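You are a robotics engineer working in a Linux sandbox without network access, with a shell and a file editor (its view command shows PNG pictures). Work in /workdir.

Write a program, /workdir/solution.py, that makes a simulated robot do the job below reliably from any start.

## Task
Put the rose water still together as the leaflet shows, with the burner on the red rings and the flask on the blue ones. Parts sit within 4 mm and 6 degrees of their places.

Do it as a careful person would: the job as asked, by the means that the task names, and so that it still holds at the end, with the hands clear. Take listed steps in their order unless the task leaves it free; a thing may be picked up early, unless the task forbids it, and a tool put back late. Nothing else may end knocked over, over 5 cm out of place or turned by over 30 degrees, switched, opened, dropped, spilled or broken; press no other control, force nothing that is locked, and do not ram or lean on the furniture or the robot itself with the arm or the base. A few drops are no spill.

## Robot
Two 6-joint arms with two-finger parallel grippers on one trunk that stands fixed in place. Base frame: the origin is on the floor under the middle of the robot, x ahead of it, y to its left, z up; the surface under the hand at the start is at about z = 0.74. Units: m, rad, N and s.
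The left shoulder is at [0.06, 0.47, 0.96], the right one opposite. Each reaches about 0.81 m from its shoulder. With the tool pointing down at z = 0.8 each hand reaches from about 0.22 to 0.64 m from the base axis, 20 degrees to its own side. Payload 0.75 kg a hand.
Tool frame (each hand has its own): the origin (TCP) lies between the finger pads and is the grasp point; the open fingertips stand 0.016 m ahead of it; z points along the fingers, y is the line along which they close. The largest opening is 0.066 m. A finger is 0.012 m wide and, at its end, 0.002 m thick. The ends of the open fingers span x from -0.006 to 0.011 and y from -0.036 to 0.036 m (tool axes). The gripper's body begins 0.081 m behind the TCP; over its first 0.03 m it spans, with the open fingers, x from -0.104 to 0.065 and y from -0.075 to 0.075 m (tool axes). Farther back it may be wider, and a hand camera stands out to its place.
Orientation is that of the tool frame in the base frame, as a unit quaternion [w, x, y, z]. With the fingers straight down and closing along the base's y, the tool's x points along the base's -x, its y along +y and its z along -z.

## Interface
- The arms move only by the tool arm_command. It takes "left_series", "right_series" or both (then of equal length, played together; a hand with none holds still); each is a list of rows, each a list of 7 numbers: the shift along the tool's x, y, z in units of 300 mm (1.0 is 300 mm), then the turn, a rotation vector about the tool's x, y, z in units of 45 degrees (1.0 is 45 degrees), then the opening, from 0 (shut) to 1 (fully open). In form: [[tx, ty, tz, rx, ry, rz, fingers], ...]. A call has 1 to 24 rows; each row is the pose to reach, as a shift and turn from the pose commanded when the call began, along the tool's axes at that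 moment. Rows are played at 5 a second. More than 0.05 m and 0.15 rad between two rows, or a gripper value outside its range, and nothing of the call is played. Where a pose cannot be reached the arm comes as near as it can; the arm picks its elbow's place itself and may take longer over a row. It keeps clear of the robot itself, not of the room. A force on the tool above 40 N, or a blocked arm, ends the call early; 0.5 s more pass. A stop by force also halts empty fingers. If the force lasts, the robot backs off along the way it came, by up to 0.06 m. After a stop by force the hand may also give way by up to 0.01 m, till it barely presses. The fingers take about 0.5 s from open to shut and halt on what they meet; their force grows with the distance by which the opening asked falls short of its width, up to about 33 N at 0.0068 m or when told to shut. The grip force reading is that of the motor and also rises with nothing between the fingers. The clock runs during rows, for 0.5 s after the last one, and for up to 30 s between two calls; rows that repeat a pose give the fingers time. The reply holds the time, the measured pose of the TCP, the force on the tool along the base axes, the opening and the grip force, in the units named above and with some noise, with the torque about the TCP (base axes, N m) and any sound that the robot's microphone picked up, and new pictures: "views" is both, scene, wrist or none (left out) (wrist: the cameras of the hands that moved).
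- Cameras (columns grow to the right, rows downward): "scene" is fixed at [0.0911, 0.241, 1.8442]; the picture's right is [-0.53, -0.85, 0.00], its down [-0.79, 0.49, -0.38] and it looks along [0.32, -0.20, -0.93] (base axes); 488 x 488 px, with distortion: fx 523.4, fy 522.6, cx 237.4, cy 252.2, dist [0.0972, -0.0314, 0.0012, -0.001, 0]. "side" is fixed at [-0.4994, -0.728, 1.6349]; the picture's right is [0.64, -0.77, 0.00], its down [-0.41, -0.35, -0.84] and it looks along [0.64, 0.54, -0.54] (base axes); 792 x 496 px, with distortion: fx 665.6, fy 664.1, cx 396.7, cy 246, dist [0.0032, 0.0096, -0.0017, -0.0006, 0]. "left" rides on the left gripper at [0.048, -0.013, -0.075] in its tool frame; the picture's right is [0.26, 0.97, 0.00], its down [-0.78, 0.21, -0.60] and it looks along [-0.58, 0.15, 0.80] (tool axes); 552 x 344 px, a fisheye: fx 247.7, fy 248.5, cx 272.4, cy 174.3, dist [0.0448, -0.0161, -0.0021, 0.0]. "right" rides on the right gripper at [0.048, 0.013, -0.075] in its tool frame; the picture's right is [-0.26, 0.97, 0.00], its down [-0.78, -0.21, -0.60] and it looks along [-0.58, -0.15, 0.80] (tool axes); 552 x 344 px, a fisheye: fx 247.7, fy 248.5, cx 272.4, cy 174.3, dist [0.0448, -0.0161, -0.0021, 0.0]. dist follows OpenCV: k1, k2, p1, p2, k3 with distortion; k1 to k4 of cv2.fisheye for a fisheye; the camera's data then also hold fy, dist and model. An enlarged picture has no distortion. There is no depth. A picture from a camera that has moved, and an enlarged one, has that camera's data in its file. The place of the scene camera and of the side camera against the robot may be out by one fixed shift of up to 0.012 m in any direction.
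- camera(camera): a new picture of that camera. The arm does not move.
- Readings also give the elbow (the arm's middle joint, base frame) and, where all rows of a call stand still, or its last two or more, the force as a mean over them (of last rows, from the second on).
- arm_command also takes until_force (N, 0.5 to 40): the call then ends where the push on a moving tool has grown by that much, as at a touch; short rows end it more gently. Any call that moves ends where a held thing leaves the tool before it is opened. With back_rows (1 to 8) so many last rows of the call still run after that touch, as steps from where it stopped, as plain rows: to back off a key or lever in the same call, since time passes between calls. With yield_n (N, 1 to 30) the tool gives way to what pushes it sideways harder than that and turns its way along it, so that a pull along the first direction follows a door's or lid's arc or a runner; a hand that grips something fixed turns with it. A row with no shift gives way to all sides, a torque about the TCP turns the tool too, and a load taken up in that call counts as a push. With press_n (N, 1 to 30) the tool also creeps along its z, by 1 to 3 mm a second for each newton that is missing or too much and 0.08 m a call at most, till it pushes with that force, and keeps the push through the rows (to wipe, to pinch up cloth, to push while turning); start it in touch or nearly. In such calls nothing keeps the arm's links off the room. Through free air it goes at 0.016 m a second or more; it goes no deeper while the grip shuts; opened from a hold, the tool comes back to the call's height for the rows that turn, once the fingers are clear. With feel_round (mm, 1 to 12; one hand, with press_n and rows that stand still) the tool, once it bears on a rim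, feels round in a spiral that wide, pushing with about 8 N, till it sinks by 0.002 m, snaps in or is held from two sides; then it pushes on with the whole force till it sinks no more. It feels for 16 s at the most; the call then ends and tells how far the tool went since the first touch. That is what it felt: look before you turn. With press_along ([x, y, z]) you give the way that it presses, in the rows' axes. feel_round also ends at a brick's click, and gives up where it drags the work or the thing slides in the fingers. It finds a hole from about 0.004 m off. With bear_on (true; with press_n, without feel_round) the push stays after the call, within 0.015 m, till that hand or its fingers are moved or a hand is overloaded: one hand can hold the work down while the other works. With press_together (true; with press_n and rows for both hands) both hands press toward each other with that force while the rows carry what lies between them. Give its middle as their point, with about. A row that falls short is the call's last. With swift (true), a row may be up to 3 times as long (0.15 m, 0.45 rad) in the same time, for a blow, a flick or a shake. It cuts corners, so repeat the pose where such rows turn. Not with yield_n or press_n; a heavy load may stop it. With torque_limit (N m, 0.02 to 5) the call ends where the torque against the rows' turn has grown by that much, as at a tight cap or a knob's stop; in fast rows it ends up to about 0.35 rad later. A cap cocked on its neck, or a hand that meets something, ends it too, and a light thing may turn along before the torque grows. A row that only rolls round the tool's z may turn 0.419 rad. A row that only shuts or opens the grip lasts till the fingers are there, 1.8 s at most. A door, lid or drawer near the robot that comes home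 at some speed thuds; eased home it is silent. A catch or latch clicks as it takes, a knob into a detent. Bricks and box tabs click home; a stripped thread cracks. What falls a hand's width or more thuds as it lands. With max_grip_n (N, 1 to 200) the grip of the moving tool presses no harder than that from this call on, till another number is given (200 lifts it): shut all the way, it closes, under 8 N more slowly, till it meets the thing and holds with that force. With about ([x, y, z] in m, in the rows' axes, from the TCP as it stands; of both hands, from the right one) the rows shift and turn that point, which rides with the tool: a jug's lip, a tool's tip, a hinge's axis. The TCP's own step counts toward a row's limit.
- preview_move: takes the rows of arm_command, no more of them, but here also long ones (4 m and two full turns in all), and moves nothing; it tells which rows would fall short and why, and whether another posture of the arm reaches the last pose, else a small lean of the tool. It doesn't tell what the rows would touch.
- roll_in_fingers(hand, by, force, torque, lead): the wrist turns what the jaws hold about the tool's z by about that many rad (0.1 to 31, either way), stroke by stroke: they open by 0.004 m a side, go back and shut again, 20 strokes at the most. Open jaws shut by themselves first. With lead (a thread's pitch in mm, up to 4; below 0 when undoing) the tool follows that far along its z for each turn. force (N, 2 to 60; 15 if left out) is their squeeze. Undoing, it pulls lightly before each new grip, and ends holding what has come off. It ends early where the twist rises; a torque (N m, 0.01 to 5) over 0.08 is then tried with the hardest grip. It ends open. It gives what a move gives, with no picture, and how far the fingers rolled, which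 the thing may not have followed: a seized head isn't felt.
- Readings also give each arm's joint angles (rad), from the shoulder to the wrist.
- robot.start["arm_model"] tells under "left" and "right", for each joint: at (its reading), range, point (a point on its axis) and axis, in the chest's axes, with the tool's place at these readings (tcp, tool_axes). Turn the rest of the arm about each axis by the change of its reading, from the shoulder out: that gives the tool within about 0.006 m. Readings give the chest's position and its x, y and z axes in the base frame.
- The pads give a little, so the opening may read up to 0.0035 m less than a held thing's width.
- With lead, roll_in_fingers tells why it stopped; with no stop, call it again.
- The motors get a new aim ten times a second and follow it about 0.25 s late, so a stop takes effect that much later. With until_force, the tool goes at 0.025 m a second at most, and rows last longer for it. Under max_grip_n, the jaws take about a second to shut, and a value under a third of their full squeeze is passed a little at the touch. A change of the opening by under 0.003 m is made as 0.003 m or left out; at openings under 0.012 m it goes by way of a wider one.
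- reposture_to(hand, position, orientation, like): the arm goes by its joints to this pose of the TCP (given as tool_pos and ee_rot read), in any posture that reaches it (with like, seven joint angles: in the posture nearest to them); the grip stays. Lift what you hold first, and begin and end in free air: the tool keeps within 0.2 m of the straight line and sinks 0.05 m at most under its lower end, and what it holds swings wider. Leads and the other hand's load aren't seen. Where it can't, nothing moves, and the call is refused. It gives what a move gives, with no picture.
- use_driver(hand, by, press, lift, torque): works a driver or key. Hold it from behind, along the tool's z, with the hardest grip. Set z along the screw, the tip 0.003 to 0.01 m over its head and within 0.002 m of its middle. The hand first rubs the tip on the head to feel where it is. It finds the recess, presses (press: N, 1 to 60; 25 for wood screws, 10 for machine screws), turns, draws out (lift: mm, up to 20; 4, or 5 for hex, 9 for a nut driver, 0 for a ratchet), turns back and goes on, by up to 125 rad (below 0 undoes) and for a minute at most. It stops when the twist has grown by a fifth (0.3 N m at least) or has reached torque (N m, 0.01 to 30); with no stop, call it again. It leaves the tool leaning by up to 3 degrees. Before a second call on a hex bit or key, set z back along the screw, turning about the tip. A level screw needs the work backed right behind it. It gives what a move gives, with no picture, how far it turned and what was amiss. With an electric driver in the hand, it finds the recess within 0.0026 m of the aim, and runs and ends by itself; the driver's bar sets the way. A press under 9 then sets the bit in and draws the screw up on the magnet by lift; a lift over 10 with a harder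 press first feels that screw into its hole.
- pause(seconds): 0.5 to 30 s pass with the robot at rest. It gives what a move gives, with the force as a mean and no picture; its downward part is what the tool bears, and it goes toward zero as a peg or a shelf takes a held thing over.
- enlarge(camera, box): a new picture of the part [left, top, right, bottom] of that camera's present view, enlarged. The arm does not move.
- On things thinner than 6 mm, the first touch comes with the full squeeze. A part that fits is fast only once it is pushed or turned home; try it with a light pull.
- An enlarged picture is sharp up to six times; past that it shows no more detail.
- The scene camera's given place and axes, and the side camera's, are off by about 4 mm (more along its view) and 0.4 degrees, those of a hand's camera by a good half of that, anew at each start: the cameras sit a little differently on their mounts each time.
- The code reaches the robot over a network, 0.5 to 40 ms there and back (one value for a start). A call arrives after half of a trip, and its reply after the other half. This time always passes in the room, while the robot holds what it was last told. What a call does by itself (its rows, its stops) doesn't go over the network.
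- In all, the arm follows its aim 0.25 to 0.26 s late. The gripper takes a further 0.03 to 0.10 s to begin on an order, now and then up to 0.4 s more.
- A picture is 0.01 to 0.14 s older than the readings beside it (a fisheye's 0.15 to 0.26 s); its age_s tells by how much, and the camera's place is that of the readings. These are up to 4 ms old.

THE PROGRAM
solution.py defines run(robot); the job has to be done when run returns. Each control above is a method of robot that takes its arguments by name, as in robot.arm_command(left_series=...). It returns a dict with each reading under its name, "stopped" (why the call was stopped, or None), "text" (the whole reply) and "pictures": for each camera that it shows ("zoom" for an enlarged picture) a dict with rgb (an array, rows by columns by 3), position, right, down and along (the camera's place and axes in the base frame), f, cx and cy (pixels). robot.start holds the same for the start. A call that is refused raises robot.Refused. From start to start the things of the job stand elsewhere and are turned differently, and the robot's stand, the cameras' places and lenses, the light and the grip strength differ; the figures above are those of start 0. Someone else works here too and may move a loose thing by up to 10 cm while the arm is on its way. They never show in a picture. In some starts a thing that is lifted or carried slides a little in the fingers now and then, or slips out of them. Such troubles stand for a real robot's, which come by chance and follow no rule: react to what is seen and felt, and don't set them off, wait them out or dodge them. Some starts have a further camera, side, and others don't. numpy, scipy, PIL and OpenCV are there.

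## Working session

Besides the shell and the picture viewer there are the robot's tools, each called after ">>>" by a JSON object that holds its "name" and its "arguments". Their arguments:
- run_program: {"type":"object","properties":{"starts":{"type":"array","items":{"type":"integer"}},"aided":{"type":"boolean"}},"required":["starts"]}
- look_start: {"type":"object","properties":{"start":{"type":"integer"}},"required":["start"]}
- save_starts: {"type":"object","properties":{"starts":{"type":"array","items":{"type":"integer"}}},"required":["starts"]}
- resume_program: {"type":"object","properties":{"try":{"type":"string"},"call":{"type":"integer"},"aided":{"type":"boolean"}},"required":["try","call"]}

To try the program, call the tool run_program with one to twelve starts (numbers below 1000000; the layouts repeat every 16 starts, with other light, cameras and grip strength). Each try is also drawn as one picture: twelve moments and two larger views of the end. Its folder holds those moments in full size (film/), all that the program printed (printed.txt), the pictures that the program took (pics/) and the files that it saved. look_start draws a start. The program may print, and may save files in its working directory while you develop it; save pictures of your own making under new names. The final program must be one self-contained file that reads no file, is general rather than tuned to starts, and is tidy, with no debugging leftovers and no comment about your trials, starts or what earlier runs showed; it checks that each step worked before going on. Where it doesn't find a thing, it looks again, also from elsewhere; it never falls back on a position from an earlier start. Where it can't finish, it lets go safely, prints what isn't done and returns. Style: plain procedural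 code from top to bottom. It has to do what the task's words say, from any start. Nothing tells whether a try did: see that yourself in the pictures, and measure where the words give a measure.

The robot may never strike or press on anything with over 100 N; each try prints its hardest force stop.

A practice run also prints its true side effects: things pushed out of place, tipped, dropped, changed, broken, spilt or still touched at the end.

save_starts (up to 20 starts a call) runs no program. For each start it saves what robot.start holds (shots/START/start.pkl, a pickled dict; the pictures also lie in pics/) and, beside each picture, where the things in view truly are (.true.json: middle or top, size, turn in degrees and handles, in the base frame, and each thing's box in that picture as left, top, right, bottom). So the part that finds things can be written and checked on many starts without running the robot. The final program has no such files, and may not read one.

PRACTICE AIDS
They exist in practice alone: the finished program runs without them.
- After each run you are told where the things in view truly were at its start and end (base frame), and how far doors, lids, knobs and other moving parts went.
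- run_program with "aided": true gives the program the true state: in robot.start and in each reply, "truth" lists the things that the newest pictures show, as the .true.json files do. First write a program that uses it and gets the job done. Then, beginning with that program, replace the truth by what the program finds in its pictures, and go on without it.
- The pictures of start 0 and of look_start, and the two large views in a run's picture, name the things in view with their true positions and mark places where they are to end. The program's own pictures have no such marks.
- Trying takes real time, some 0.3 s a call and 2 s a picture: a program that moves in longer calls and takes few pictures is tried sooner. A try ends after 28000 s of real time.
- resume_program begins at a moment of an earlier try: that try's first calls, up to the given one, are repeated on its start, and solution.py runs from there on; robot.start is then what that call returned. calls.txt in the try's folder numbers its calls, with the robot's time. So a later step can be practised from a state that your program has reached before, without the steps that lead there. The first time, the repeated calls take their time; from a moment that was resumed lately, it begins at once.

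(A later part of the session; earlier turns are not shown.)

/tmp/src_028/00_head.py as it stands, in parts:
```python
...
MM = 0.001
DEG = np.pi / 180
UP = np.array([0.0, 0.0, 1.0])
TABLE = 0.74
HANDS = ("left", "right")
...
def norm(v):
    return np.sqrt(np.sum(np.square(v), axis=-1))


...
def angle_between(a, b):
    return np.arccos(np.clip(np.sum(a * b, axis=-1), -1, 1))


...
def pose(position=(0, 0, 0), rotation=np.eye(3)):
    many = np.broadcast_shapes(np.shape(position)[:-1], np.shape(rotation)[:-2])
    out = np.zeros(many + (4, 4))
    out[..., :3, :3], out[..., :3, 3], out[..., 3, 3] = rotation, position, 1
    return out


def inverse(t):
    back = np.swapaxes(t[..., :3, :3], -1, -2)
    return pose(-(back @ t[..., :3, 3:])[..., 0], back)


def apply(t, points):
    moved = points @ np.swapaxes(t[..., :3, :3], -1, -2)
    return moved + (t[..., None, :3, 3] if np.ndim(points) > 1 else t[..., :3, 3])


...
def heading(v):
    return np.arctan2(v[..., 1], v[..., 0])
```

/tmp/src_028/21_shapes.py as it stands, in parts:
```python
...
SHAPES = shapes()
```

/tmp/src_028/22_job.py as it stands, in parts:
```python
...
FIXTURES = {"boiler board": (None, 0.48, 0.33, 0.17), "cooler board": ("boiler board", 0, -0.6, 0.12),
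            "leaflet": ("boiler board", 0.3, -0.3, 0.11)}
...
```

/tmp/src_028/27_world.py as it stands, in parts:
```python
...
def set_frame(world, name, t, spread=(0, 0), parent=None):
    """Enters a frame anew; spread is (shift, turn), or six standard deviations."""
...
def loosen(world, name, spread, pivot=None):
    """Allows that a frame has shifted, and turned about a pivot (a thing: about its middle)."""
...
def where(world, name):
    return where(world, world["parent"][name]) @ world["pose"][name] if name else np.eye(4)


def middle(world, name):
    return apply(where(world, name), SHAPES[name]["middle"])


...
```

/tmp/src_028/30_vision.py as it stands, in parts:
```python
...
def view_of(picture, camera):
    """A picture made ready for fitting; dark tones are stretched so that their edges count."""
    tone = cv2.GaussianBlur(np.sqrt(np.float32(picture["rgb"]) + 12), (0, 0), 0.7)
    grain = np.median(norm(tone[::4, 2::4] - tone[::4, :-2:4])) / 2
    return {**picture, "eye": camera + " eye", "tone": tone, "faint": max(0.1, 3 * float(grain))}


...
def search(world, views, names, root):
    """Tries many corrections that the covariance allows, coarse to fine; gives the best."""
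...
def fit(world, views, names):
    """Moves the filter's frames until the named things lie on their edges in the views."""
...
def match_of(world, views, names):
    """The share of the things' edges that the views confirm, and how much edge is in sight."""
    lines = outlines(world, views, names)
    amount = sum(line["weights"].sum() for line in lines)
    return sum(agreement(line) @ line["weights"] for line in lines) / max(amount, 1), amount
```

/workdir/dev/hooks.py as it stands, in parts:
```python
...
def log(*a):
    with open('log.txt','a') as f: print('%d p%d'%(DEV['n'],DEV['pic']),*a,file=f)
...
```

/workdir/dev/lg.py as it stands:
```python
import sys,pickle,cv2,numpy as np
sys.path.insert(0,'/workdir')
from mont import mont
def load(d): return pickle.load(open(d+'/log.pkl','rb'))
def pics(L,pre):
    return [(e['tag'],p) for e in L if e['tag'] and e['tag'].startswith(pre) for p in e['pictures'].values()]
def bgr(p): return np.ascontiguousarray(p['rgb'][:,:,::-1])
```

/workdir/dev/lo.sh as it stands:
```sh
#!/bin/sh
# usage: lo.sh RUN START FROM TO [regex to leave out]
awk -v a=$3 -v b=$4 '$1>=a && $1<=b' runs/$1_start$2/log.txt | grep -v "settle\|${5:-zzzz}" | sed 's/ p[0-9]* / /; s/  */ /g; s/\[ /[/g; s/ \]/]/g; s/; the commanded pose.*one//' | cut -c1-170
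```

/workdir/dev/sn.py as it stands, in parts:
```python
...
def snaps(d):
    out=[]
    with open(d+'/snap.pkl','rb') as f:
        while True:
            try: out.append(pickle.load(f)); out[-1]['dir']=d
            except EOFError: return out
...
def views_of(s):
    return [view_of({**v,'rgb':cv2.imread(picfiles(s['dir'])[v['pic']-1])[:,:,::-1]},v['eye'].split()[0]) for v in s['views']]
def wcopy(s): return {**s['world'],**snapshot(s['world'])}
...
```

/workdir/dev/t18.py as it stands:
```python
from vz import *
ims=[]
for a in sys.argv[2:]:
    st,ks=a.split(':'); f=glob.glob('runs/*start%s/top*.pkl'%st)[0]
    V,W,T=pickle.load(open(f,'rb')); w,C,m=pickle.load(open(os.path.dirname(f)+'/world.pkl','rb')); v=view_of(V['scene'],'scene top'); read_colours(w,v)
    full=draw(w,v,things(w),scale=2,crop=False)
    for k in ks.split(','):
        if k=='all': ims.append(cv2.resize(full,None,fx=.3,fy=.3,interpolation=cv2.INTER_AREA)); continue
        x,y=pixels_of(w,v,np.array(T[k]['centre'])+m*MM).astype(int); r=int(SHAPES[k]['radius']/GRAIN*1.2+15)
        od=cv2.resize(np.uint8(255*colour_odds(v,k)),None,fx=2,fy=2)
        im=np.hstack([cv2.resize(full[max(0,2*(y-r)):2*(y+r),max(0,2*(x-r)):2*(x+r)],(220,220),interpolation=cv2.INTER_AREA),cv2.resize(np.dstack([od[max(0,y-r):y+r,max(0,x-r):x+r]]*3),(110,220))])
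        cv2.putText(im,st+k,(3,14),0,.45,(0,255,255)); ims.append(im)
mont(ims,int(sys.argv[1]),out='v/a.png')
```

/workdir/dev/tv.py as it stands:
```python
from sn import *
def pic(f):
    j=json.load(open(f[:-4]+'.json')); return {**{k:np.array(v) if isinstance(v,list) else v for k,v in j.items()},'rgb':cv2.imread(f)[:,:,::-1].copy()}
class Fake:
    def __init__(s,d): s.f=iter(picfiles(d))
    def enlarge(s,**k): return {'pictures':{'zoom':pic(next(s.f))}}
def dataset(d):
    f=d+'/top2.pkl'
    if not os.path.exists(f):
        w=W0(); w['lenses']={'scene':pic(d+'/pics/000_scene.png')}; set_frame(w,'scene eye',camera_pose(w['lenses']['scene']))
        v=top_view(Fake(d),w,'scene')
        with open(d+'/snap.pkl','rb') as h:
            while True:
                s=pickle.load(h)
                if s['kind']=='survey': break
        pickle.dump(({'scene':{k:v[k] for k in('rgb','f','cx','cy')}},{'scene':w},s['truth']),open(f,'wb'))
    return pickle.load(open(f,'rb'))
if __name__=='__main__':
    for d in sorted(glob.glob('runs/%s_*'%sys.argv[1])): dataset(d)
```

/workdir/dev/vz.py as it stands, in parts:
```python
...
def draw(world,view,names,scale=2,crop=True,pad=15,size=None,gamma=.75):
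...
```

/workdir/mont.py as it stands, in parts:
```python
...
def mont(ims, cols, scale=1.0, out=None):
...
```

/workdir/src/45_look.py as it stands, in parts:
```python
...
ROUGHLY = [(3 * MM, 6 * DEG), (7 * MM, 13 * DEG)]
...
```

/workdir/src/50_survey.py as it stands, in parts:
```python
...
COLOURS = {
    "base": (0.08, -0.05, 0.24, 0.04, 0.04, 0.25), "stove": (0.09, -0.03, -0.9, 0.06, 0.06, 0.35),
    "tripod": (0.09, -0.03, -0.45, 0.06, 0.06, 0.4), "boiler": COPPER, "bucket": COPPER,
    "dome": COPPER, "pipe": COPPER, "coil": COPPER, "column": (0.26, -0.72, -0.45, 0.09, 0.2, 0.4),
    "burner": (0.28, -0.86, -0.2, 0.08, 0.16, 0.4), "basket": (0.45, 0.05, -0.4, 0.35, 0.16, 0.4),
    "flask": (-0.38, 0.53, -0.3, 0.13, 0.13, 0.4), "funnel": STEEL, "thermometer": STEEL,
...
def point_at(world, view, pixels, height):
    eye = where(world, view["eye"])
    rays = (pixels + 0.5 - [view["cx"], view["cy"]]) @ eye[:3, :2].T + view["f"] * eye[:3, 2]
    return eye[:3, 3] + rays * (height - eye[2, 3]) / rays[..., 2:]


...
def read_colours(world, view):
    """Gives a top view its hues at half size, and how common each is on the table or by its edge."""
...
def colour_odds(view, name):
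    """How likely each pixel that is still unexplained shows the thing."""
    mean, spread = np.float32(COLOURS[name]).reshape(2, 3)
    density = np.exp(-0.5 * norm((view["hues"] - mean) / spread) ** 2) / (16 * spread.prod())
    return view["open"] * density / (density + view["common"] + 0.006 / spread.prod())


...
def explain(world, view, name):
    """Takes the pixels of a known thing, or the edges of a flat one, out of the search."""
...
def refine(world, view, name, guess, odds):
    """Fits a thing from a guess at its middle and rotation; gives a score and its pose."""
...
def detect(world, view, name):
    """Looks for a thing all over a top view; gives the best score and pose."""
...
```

View /workdir/v/a.png

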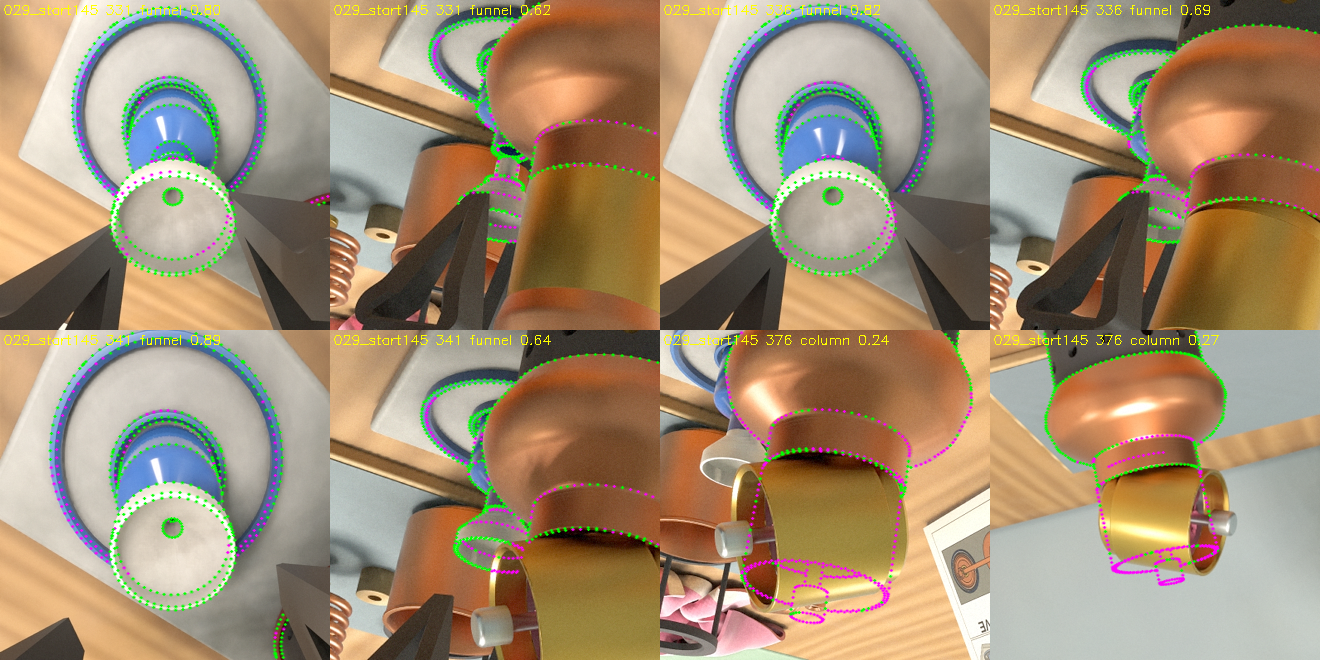

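```bash
cd /workdir && grep -E "^(33[0-9]) " runs/029_start145/calls.txt; ls runs/029_start145/pics | grep -E "^3[23]" | tr '\n' ' '; cat runs/029_start145/pics/33[67]_*.json | grep -o '"age_s.*'; cat > dev/t47.py <<'E'
from tv import *
S=snaps('runs/029_start145')
for s in S:
    if s['kind']=='confirm' and 225<s['n']<345:
        w=s['world']; T=s['truth']
        if s['n']>325: print('  in tool',[apply(inverse(where(w,'right')),apply(where(w,k),SHAPES[k]['hull'][:,2].max()*UP))*1e3 for k in('column','dome')])
        if s['n']>325 or s['n']<262: print(s['n'],s['name'],[(k[:3],T[k]['centre'],T[k]['tilt'],T[k]['yaw']) for k in('boiler','column','basket','dome')])
E
python dev/t47.py; python - <<'E'
import cv2,numpy as np,glob
a=[cv2.resize(cv2.imread(f),(440,440)) for n in('pics/332_zoom','pics/337_zoom','film/06_556s') for f in glob.glob('/workdir/runs/029_start145/%s.png'%n)]
cv2.imwrite('/workdir/v/a.png',np.hstack(a))
E
```

```text
330 445.0 s enlarge
331 445.0 s enlarge
332 446.8 s arm_command
333 448.5 s arm_command
334 450.2 s arm_command
335 450.3 s enlarge
336 450.3 s enlarge
337 452.5 s arm_command
338 453.6 s arm_command
339 455.9 s arm_command
321_zoom.json 321_zoom.png 328_zoom.json 328_zoom.png 331_zoom.json 331_zoom.png 332_zoom.json 332_zoom.png 333_zoom.json 333_zoom.png 334_zoom.json 334_zoom.png 336_zoom.json 336_zoom.png 337_zoom.json 337_zoom.png "age_s": 0.175}{"position": [0.3088, 0.4493, 1.0405], "right": [0.8466, 0.511, -0.1488], "down": [0.2885, -0.2057, 0.9351], "along": [0.4473, -0.8345, -0.3216], "f": 1804.8, "cx": 561.9, "cy": 538.0, "age_s": 0.212}
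228 dome [('boi', [0.437, 0.121, 0.847], 0, 89.0), ('col', [0.437, 0.122, 0.896], 0, 99.0), ('bas', [0.436, 0.122, 0.909], 0, -108.0), ('dom', [0.514, 0.285, 0.779], 0, -95.0)]
230 dome [('boi', [0.437, 0.121, 0.847], 0, 89.0), ('col', [0.437, 0.122, 0.896], 0, 99.0), ('bas', [0.436, 0.122, 0.909], 0, -108.0), ('dom', [0.514, 0.285, 0.779], 0, -95.0)]
235 dome [('boi', [0.437, 0.121, 0.847], 0, 89.0), ('col', [0.437, 0.122, 0.896], 0, 99.0), ('bas', [0.436, 0.122, 0.909], 0, -108.0), ('dom', [0.515, 0.285, 0.809], 0, -95.0)]
238 dome [('boi', [0.437, 0.121, 0.847], 0, 89.0), ('col', [0.437, 0.122, 0.896], 0, 99.0), ('bas', [0.436, 0.122, 0.909], 0, -108.0), ('dom', [0.439, 0.123, 0.979], 0, -126.0)]
240 column [('boi', [0.437, 0.121, 0.847], 0, 89.0), ('col', [0.437, 0.122, 0.896], 0, 99.0), ('bas', [0.436, 0.122, 0.909], 0, -108.0), ('dom', [0.439, 0.123, 0.979], 0, -126.0)]
244 dome [('boi', [0.437, 0.121, 0.847], 0, 89.0), ('col', [0.437, 0.122, 0.896], 0, 99.0), ('bas', [0.436, 0.122, 0.909], 0, -108.0), ('dom', [0.436, 0.122, 0.959], 0, -126.0)]
250 dome [('boi', [0.437, 0.121, 0.847], 0, 89.0), ('col', [0.437, 0.122, 0.897], 0, 98.0), ('bas', [0.436, 0.122, 0.909], 0, -108.0), ('dom', [0.436, 0.122, 0.943], 0, -126.0)]
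255 dome [('boi', [0.437, 0.121, 0.847], 0, 89.0), ('col', [0.437, 0.122, 0.896], 0, 98.0), ('bas', [0.436, 0.122, 0.909], 0, -108.0), ('dom', [0.436, 0.122, 0.943], 0, -126.0)]
  in tool [array([-108.87,   81.38,  -48.28]), array([-115.25,   81.16,  -97.06])]
326 funnel [('boi', [0.437, 0.121, 0.847], 0, 89.0), ('col', [0.437, 0.122, 0.896], 0, 98.0), ('bas', [0.436, 0.122, 0.909], 0, -108.0), ('dom', [0.436, 0.122, 0.943], 0, -126.0)]
  in tool [array([-107.67,   81.6 ,  -49.12]), array([-114.16,   81.34,  -97.88])]
328 flask [('boi', [0.437, 0.121, 0.847], 0, 89.0), ('col', [0.437, 0.122, 0.896], 0, 98.0), ('bas', [0.436, 0.122, 0.909], 0, -108.0), ('dom', [0.436, 0.122, 0.943], 0, -126.0)]
  in tool [array([-109.5 ,   80.93,  -57.2 ]), array([-115.75,   80.98, -105.99])]
331 funnel [('boi', [0.437, 0.121, 0.847], 0, 89.0), ('col', [0.437, 0.122, 0.896], 0, 98.0), ('bas', [0.436, 0.122, 0.909], 0, -108.0), ('dom', [0.436, 0.122, 0.943], 0, -126.0)]
  in tool [array([-111.83,   80.06,  -72.68]), array([-118.52,   80.13, -121.41])]
336 funnel [('boi', [0.438, 0.122, 0.847], 0, 88.0), ('col', [0.436, 0.122, 0.899], 67, 100.0), ('bas', [0.416, 0.119, 0.907], 67, -89.0), ('dom', [0.313, 0.089, 0.803], 124, -31.0)]
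  in tool [array([-112.11,   77.98,  -30.53]), array([-119.27,   77.7 ,  -79.19])]
341 funnel [('boi', [0.439, 0.122, 0.847], 0, 88.0), ('col', [0.436, 0.122, 0.899], 67, 100.0), ('bas', [0.424, 0.12, 0.903], 67, -90.0), ('dom', [0.362, 0.107, 0.767], 96, -62.0)]
```

View /workdir/v/a.png

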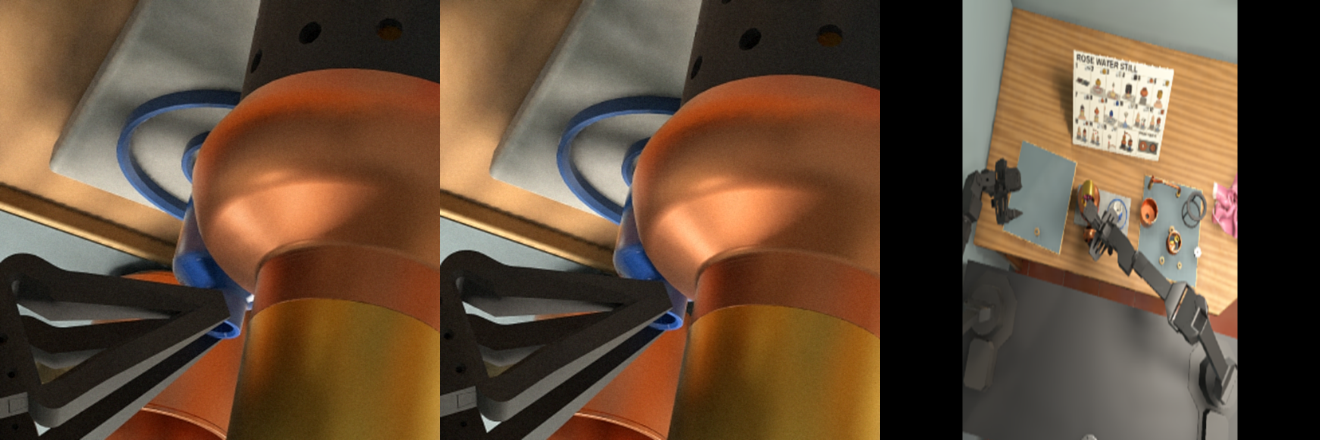

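```bash
cd /workdir; dev/lo.sh 029 128 17 40 "glide\|around" | cut -c1-40 | tr '\n' ';'; cat > dev/t47.py <<'E'
from tv import *
import vz
S=snaps('runs/029_start145')
s=[s for s in S if s['kind']=='confirm' and s['n']==380][0]
V=views_of(s); R=[]
for g in s['guesses']:
    w=wcopy(s); w['pose']['column']=g; loosen(w,'column',ROUGHLY[0])
    for f in [*s['beside'],*HANDS]: loosen(w,f,(1.5*MM,.007))
    fit(w,V,['column',*s['beside']]); R.append(([match_of(w,[v],['column']) for v in V],angle_between(where(w,'column')[:3,2],UP)/DEG,heading(where(w,'column')[:3,2])/DEG,middle(w,'column')*1e3,w))
R.sort(key=lambda r:-r[0][0][0]-r[0][1][0])
print(s['beside'],s['world']['parent']['basket'],s['world']['parent']['dome'])
for r in R[:4]: print(np.round(r[0],2).ravel(),r[1:4])
mont([draw(R[0][4],v,['column',*s['beside']],crop=False,size=350) for v in V],2,out='v/b.png')
E
python dev/t47.py; python dev/tv.py 029 2>&1 | tail -1; python dev/t15.py 128 | head -1; python dev/t18.py 4 128:dome,coil,burner,basket
```

```text
19 see stove l0.73/268 d [-0.1 -0.2 1.5];20 see bucket l0.81/256 d [-0.4 2.7 3.1];21 NOTSEEN coil l0.19/189 d [0. 0. 0.] [;22 see column l0.80/225 d [-0.4 -0.1 -0.;23 see burner l0.44/119 d [0.7 0.5 1.6] ;24 NOTSEEN basket l0.24/170 d [0. 0. 0.];25 see wick l0.82/54 d [0.1 0.1 0.1] [-0;28 see boiler l0.69/291 d [-0.7 -0.1 2.3;29 NOTSEEN coil l0.10/159 d [0. 0. 0.] [;30 NOTSEEN basket l0.15/154 d [0. 0. 0.];33 see tripod r0.91/478 d [0.1 0.2 1.1] ;34 see dome r0.58/117 d [15.4 -0.8 7.6] ;35 see pipe r0.79/197 d [-2.9 -0.5 3.9] ;36 see flask r0.74/107 d [-0.3 -0. 0.8] ;37 see funnel r0.94/74 d [0.5 -0.3 -2.4];38 see thermometer r0.72/50 d [-0.4 3.6 ;40 CROSS ['coil', 'basket'];['basket', 'boiler', 'stove'] column None
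[  0.23 139.53   0.48 131.62] (np.float64(65.83550135903296), np.float64(-175.8210136801456), array([435.93, 115.61, 899.5 ]))
[  0.24 128.47   0.35  91.55] (np.float64(26.190717307717723), np.float64(12.336775183014165), array([439.05, 116.07, 899.21]))
[  0.28 141.6    0.31 145.18] (np.float64(108.69890146711721), np.float64(8.973891942960703), array([433.21, 114.5 , 899.11]))
[  0.27 125.42   0.31 125.63] (np.float64(2.1597652988062923), np.float64(35.21244615489419), array([435.93, 114.97, 899.17]))
EOFError: Ran out of input
128 edge 0.232 off [-3.  4.  0.] | dome 0.65 e[-166. -666.   -0.] tilt 1/0 y-91 | coil 0.50 e[-81. 589.   0.] tilt 2/0 y-17 | burner 0.63 e[108.  10.  -0.] tilt 5/0 y9 | basket 0.48 e[  83. -141.    9.] tilt 16/0 y-16 | funnel 0.76 e[0. 0. 1.] tilt 8/0 y-96 | thermometer 0.46 e[-0. -7. -5.] tilt 29/0 y-53 t26
```

View /workdir/v/a.png

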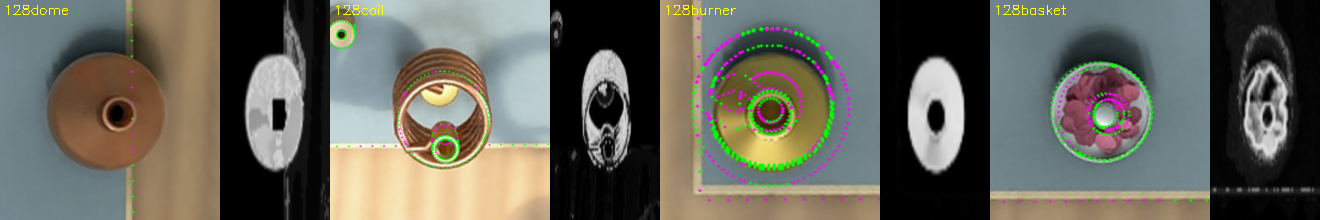

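```bash
cd /workdir && rm -rf runs/029_start146/snap.pkl; sed -i "s#for d in sorted(glob.glob('runs/%s_\*'%sys.argv\[1\])): dataset(d)#for d in sorted(glob.glob('runs/%s_*/snap.pkl'%sys.argv[1])): dataset(d[:-9])#" dev/tv.py; python dev/tv.py 029; cat > dev/t44.py <<'E'
from tv import *
import vz
d,name=glob.glob('runs/*_start%s/top*.pkl'%sys.argv[1])[-1],sys.argv[2]; V,W,T=pickle.load(open(d,'rb')); w,C,m=pickle.load(open(os.path.dirname(d)+'/world.pkl','rb')); v=view_of(V['scene'],'scene top'); read_colours(w,v)
order=[*FIXTURES,*COLOURS]
for k in order[order.index(name):]: del w['pose'][k]
for k in order[:order.index(name)]: explain(w,v,k)
c=np.array(T[name]['centre'])+m*MM; print('true',c,'faint',v['faint'])
_s=vz.scan
def sc(world,view,name,ev,pixel,reach,rot):
    r=list(_s(world,view,name,ev,pixel,reach,rot)); b=max(r,key=lambda x:x[0]); print('  scan',point_at(world,view,pixel,TABLE)[:2],'%.2f'%b[0],b[1][:2,3],'*'*int(norm(b[1][:3,3]-c)<.02)); return r
vz.scan=sc; detect(w,v,name)
for s,t in C[name][0]: print('%.2f'%s,apply(t,SHAPES[name]['middle'])*1e3,'%.0f'%(angle_between(t[:3,2],UP)/DEG))
s,t=refine(w,v,name,pose(c),colour_odds(v,name)); print('at truth',s,apply(t,SHAPES[name]['middle'])*1e3)
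set_frame(w,name,t); print(match_of(w,[v],[name]))
im=cv2.pyrDown(bgr(v)); im[~v['open']]//=2; cv2.imwrite('v/a.png',np.rot90(im[:,:450]))
E
python dev/t44.py 128 dome
```

```text
true [0.57 0.3  0.78] faint 0.14999253675341606
  scan [ 0.4  -0.37] 1.14 [ 0.4  -0.37] 
  scan [ 0.4  -0.33] 0.87 [ 0.4  -0.35] 
  scan [ 0.4  -0.42] 1.16 [ 0.4  -0.37] 
  scan [ 0.36 -0.38] 0.98 [ 0.4  -0.38] 
  scan [ 0.45 -0.38] 0.99 [ 0.41 -0.38] 
  scan [0.41 0.34] 1.00 [0.41 0.34] 
  scan [0.58 0.3 ] 0.98 [0.57 0.3 ] *
  scan [0.31 0.24] 0.57 [0.32 0.24] 
  scan [ 0.58 -0.21] 0.51 [ 0.58 -0.23] 
  scan [ 0.36 -0.33] 0.74 [ 0.39 -0.35] 
  scan [ 0.54 -0.21] 0.35 [ 0.55 -0.16] 
  scan [0.46 0.33] 0.67 [0.42 0.33] 
  scan [0.42 0.3 ] 0.90 [0.41 0.33] 
  scan [ 0.55 -0.16] 0.39 [ 0.55 -0.16] 
  scan [0.31 0.01] 0.27 [0.31 0.02] 
  scan [ 0.35 -0.09] 0.28 [ 0.37 -0.09] 
  scan [ 0.4  -0.39] 1.16 [ 0.4  -0.36] 
  scan [0.41 0.34] 1.01 [0.41 0.34] 
  scan [0.57 0.3 ] 0.97 [0.57 0.3 ] *
0.57 [ 400.34 -358.75  780.1 ] 166
0.65 [ 402.33 -368.3   779.29] 1
0.57 [ 400.49 -357.54  780.28] 167
0.58 [ 400.58 -358.34  779.93] 166
0.60 [ 401.68 -357.78  780.14] 165
0.36 [411.46 339.85 779.99] 165
0.40 [407.37 336.23 779.84] 168
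0.36 [413.69 338.74 780.01] 163
at truth 0.9808149721498547 [567.77 297.1  779.03]
(np.float64(0.8246721116127745), np.float64(113.74890329236862))
```

View /workdir/v/a.png

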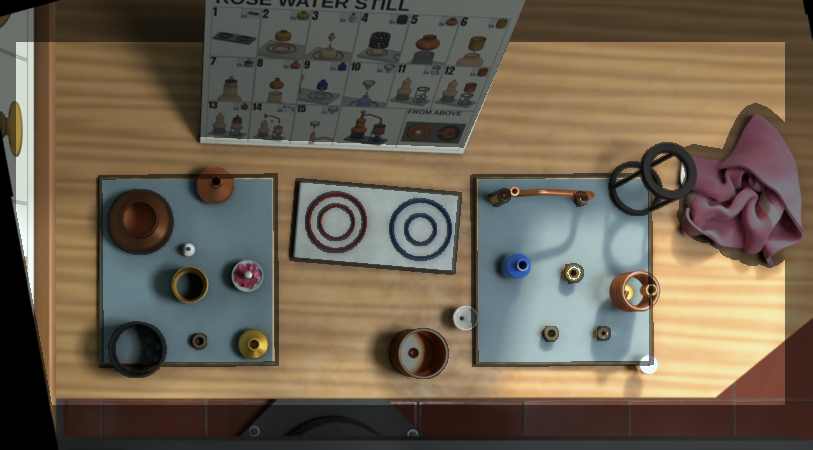

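```bash
cd /workdir && python - <<'E'
import glob,re,collections,numpy as np
D=collections.defaultdict(list)
for f in glob.glob('runs/029*/log.txt'):
    on=False
    for l in open(f):
        if 'SURVEY lost' in l: on=True
        if 'CROSS' in l: on=False
        m=re.search(r' see (\w+) [lr](\d\.\d+)/(\d+) d.*err \[(.*)\] tilt (\d+)/(\d+)',l)
        if on and m:
            e=np.array(m[4].split(),float)
            if np.linalg.norm(e)<35: D[m[1]].append((float(m[2]),abs(int(m[5])-int(m[6]))))
            else: print('false',f[9:18],l[:40])
for k,v in D.items(): v=np.array(v); print(k,len(v),np.sort(v[:,0])[:4],np.median(v[:,0]),'tilt err',np.sort(v[:,1])[-3:])
E
```

```text
false start128/ 23 p18   see burner l0.44/119 d [0.7 0.5
false start128/ 34 p27   see dome r0.58/117 d [15.4 -0.8
false start128/ 95 p73   see burner l0.48/123 d [-1.3  0
false start128/ 105 p81   see dome r0.45/117 d [  1.9 -1
false start128/ 179 p129   see burner l0.46/121 d [ 3.  
false start128/ 181 p131   see basket l0.43/149 d [ 0.3 
false start128/ 187 p135   see dome r0.47/43 d [-0.3 10.
false start128/ 264 p176   see burner l0.45/106 d [1.1 0
false start128/ 266 p178   see basket l0.50/148 d [-0.7 
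false start128/ 368 p247   see burner l0.49/120 d [-1.9 
stove 24 [0.64 0.71 0.72 0.73] 0.82 tilt err [1. 1. 1.]
dome 28 [0.76 0.78 0.79 0.79] 0.825 tilt err [1. 1. 1.]
column 24 [0.67 0.72 0.73 0.73] 0.785 tilt err [1. 1. 1.]
burner 16 [0.67 0.68 0.68 0.69] 0.715 tilt err [1. 1. 2.]
basket 20 [0.6  0.61 0.64 0.68] 0.73 tilt err [1. 2. 2.]
wick 23 [0.71 0.72 0.74 0.75] 0.8 tilt err [1. 1. 2.]
boiler 19 [0.67 0.68 0.69 0.69] 0.73 tilt err [1. 2. 2.]
tripod 33 [0.83 0.85 0.86 0.88] 0.91 tilt err [2. 2. 2.]
bucket 34 [0.76 0.76 0.76 0.77] 0.825 tilt err [2. 2. 3.]
pipe 35 [0.73 0.75 0.75 0.76] 0.8 tilt err [2. 2. 3.]
coil 33 [0.58 0.58 0.58 0.59] 0.65 tilt err [2. 2. 3.]
flask 25 [0.61 0.62 0.64 0.67] 0.73 tilt err [2. 2. 3.]
funnel 25 [0.7  0.75 0.76 0.78] 0.85 tilt err [1. 1. 1.]
thermometer 34 [0.72 0.72 0.72 0.77] 0.87 tilt err [ 5.  6. 16.]
```

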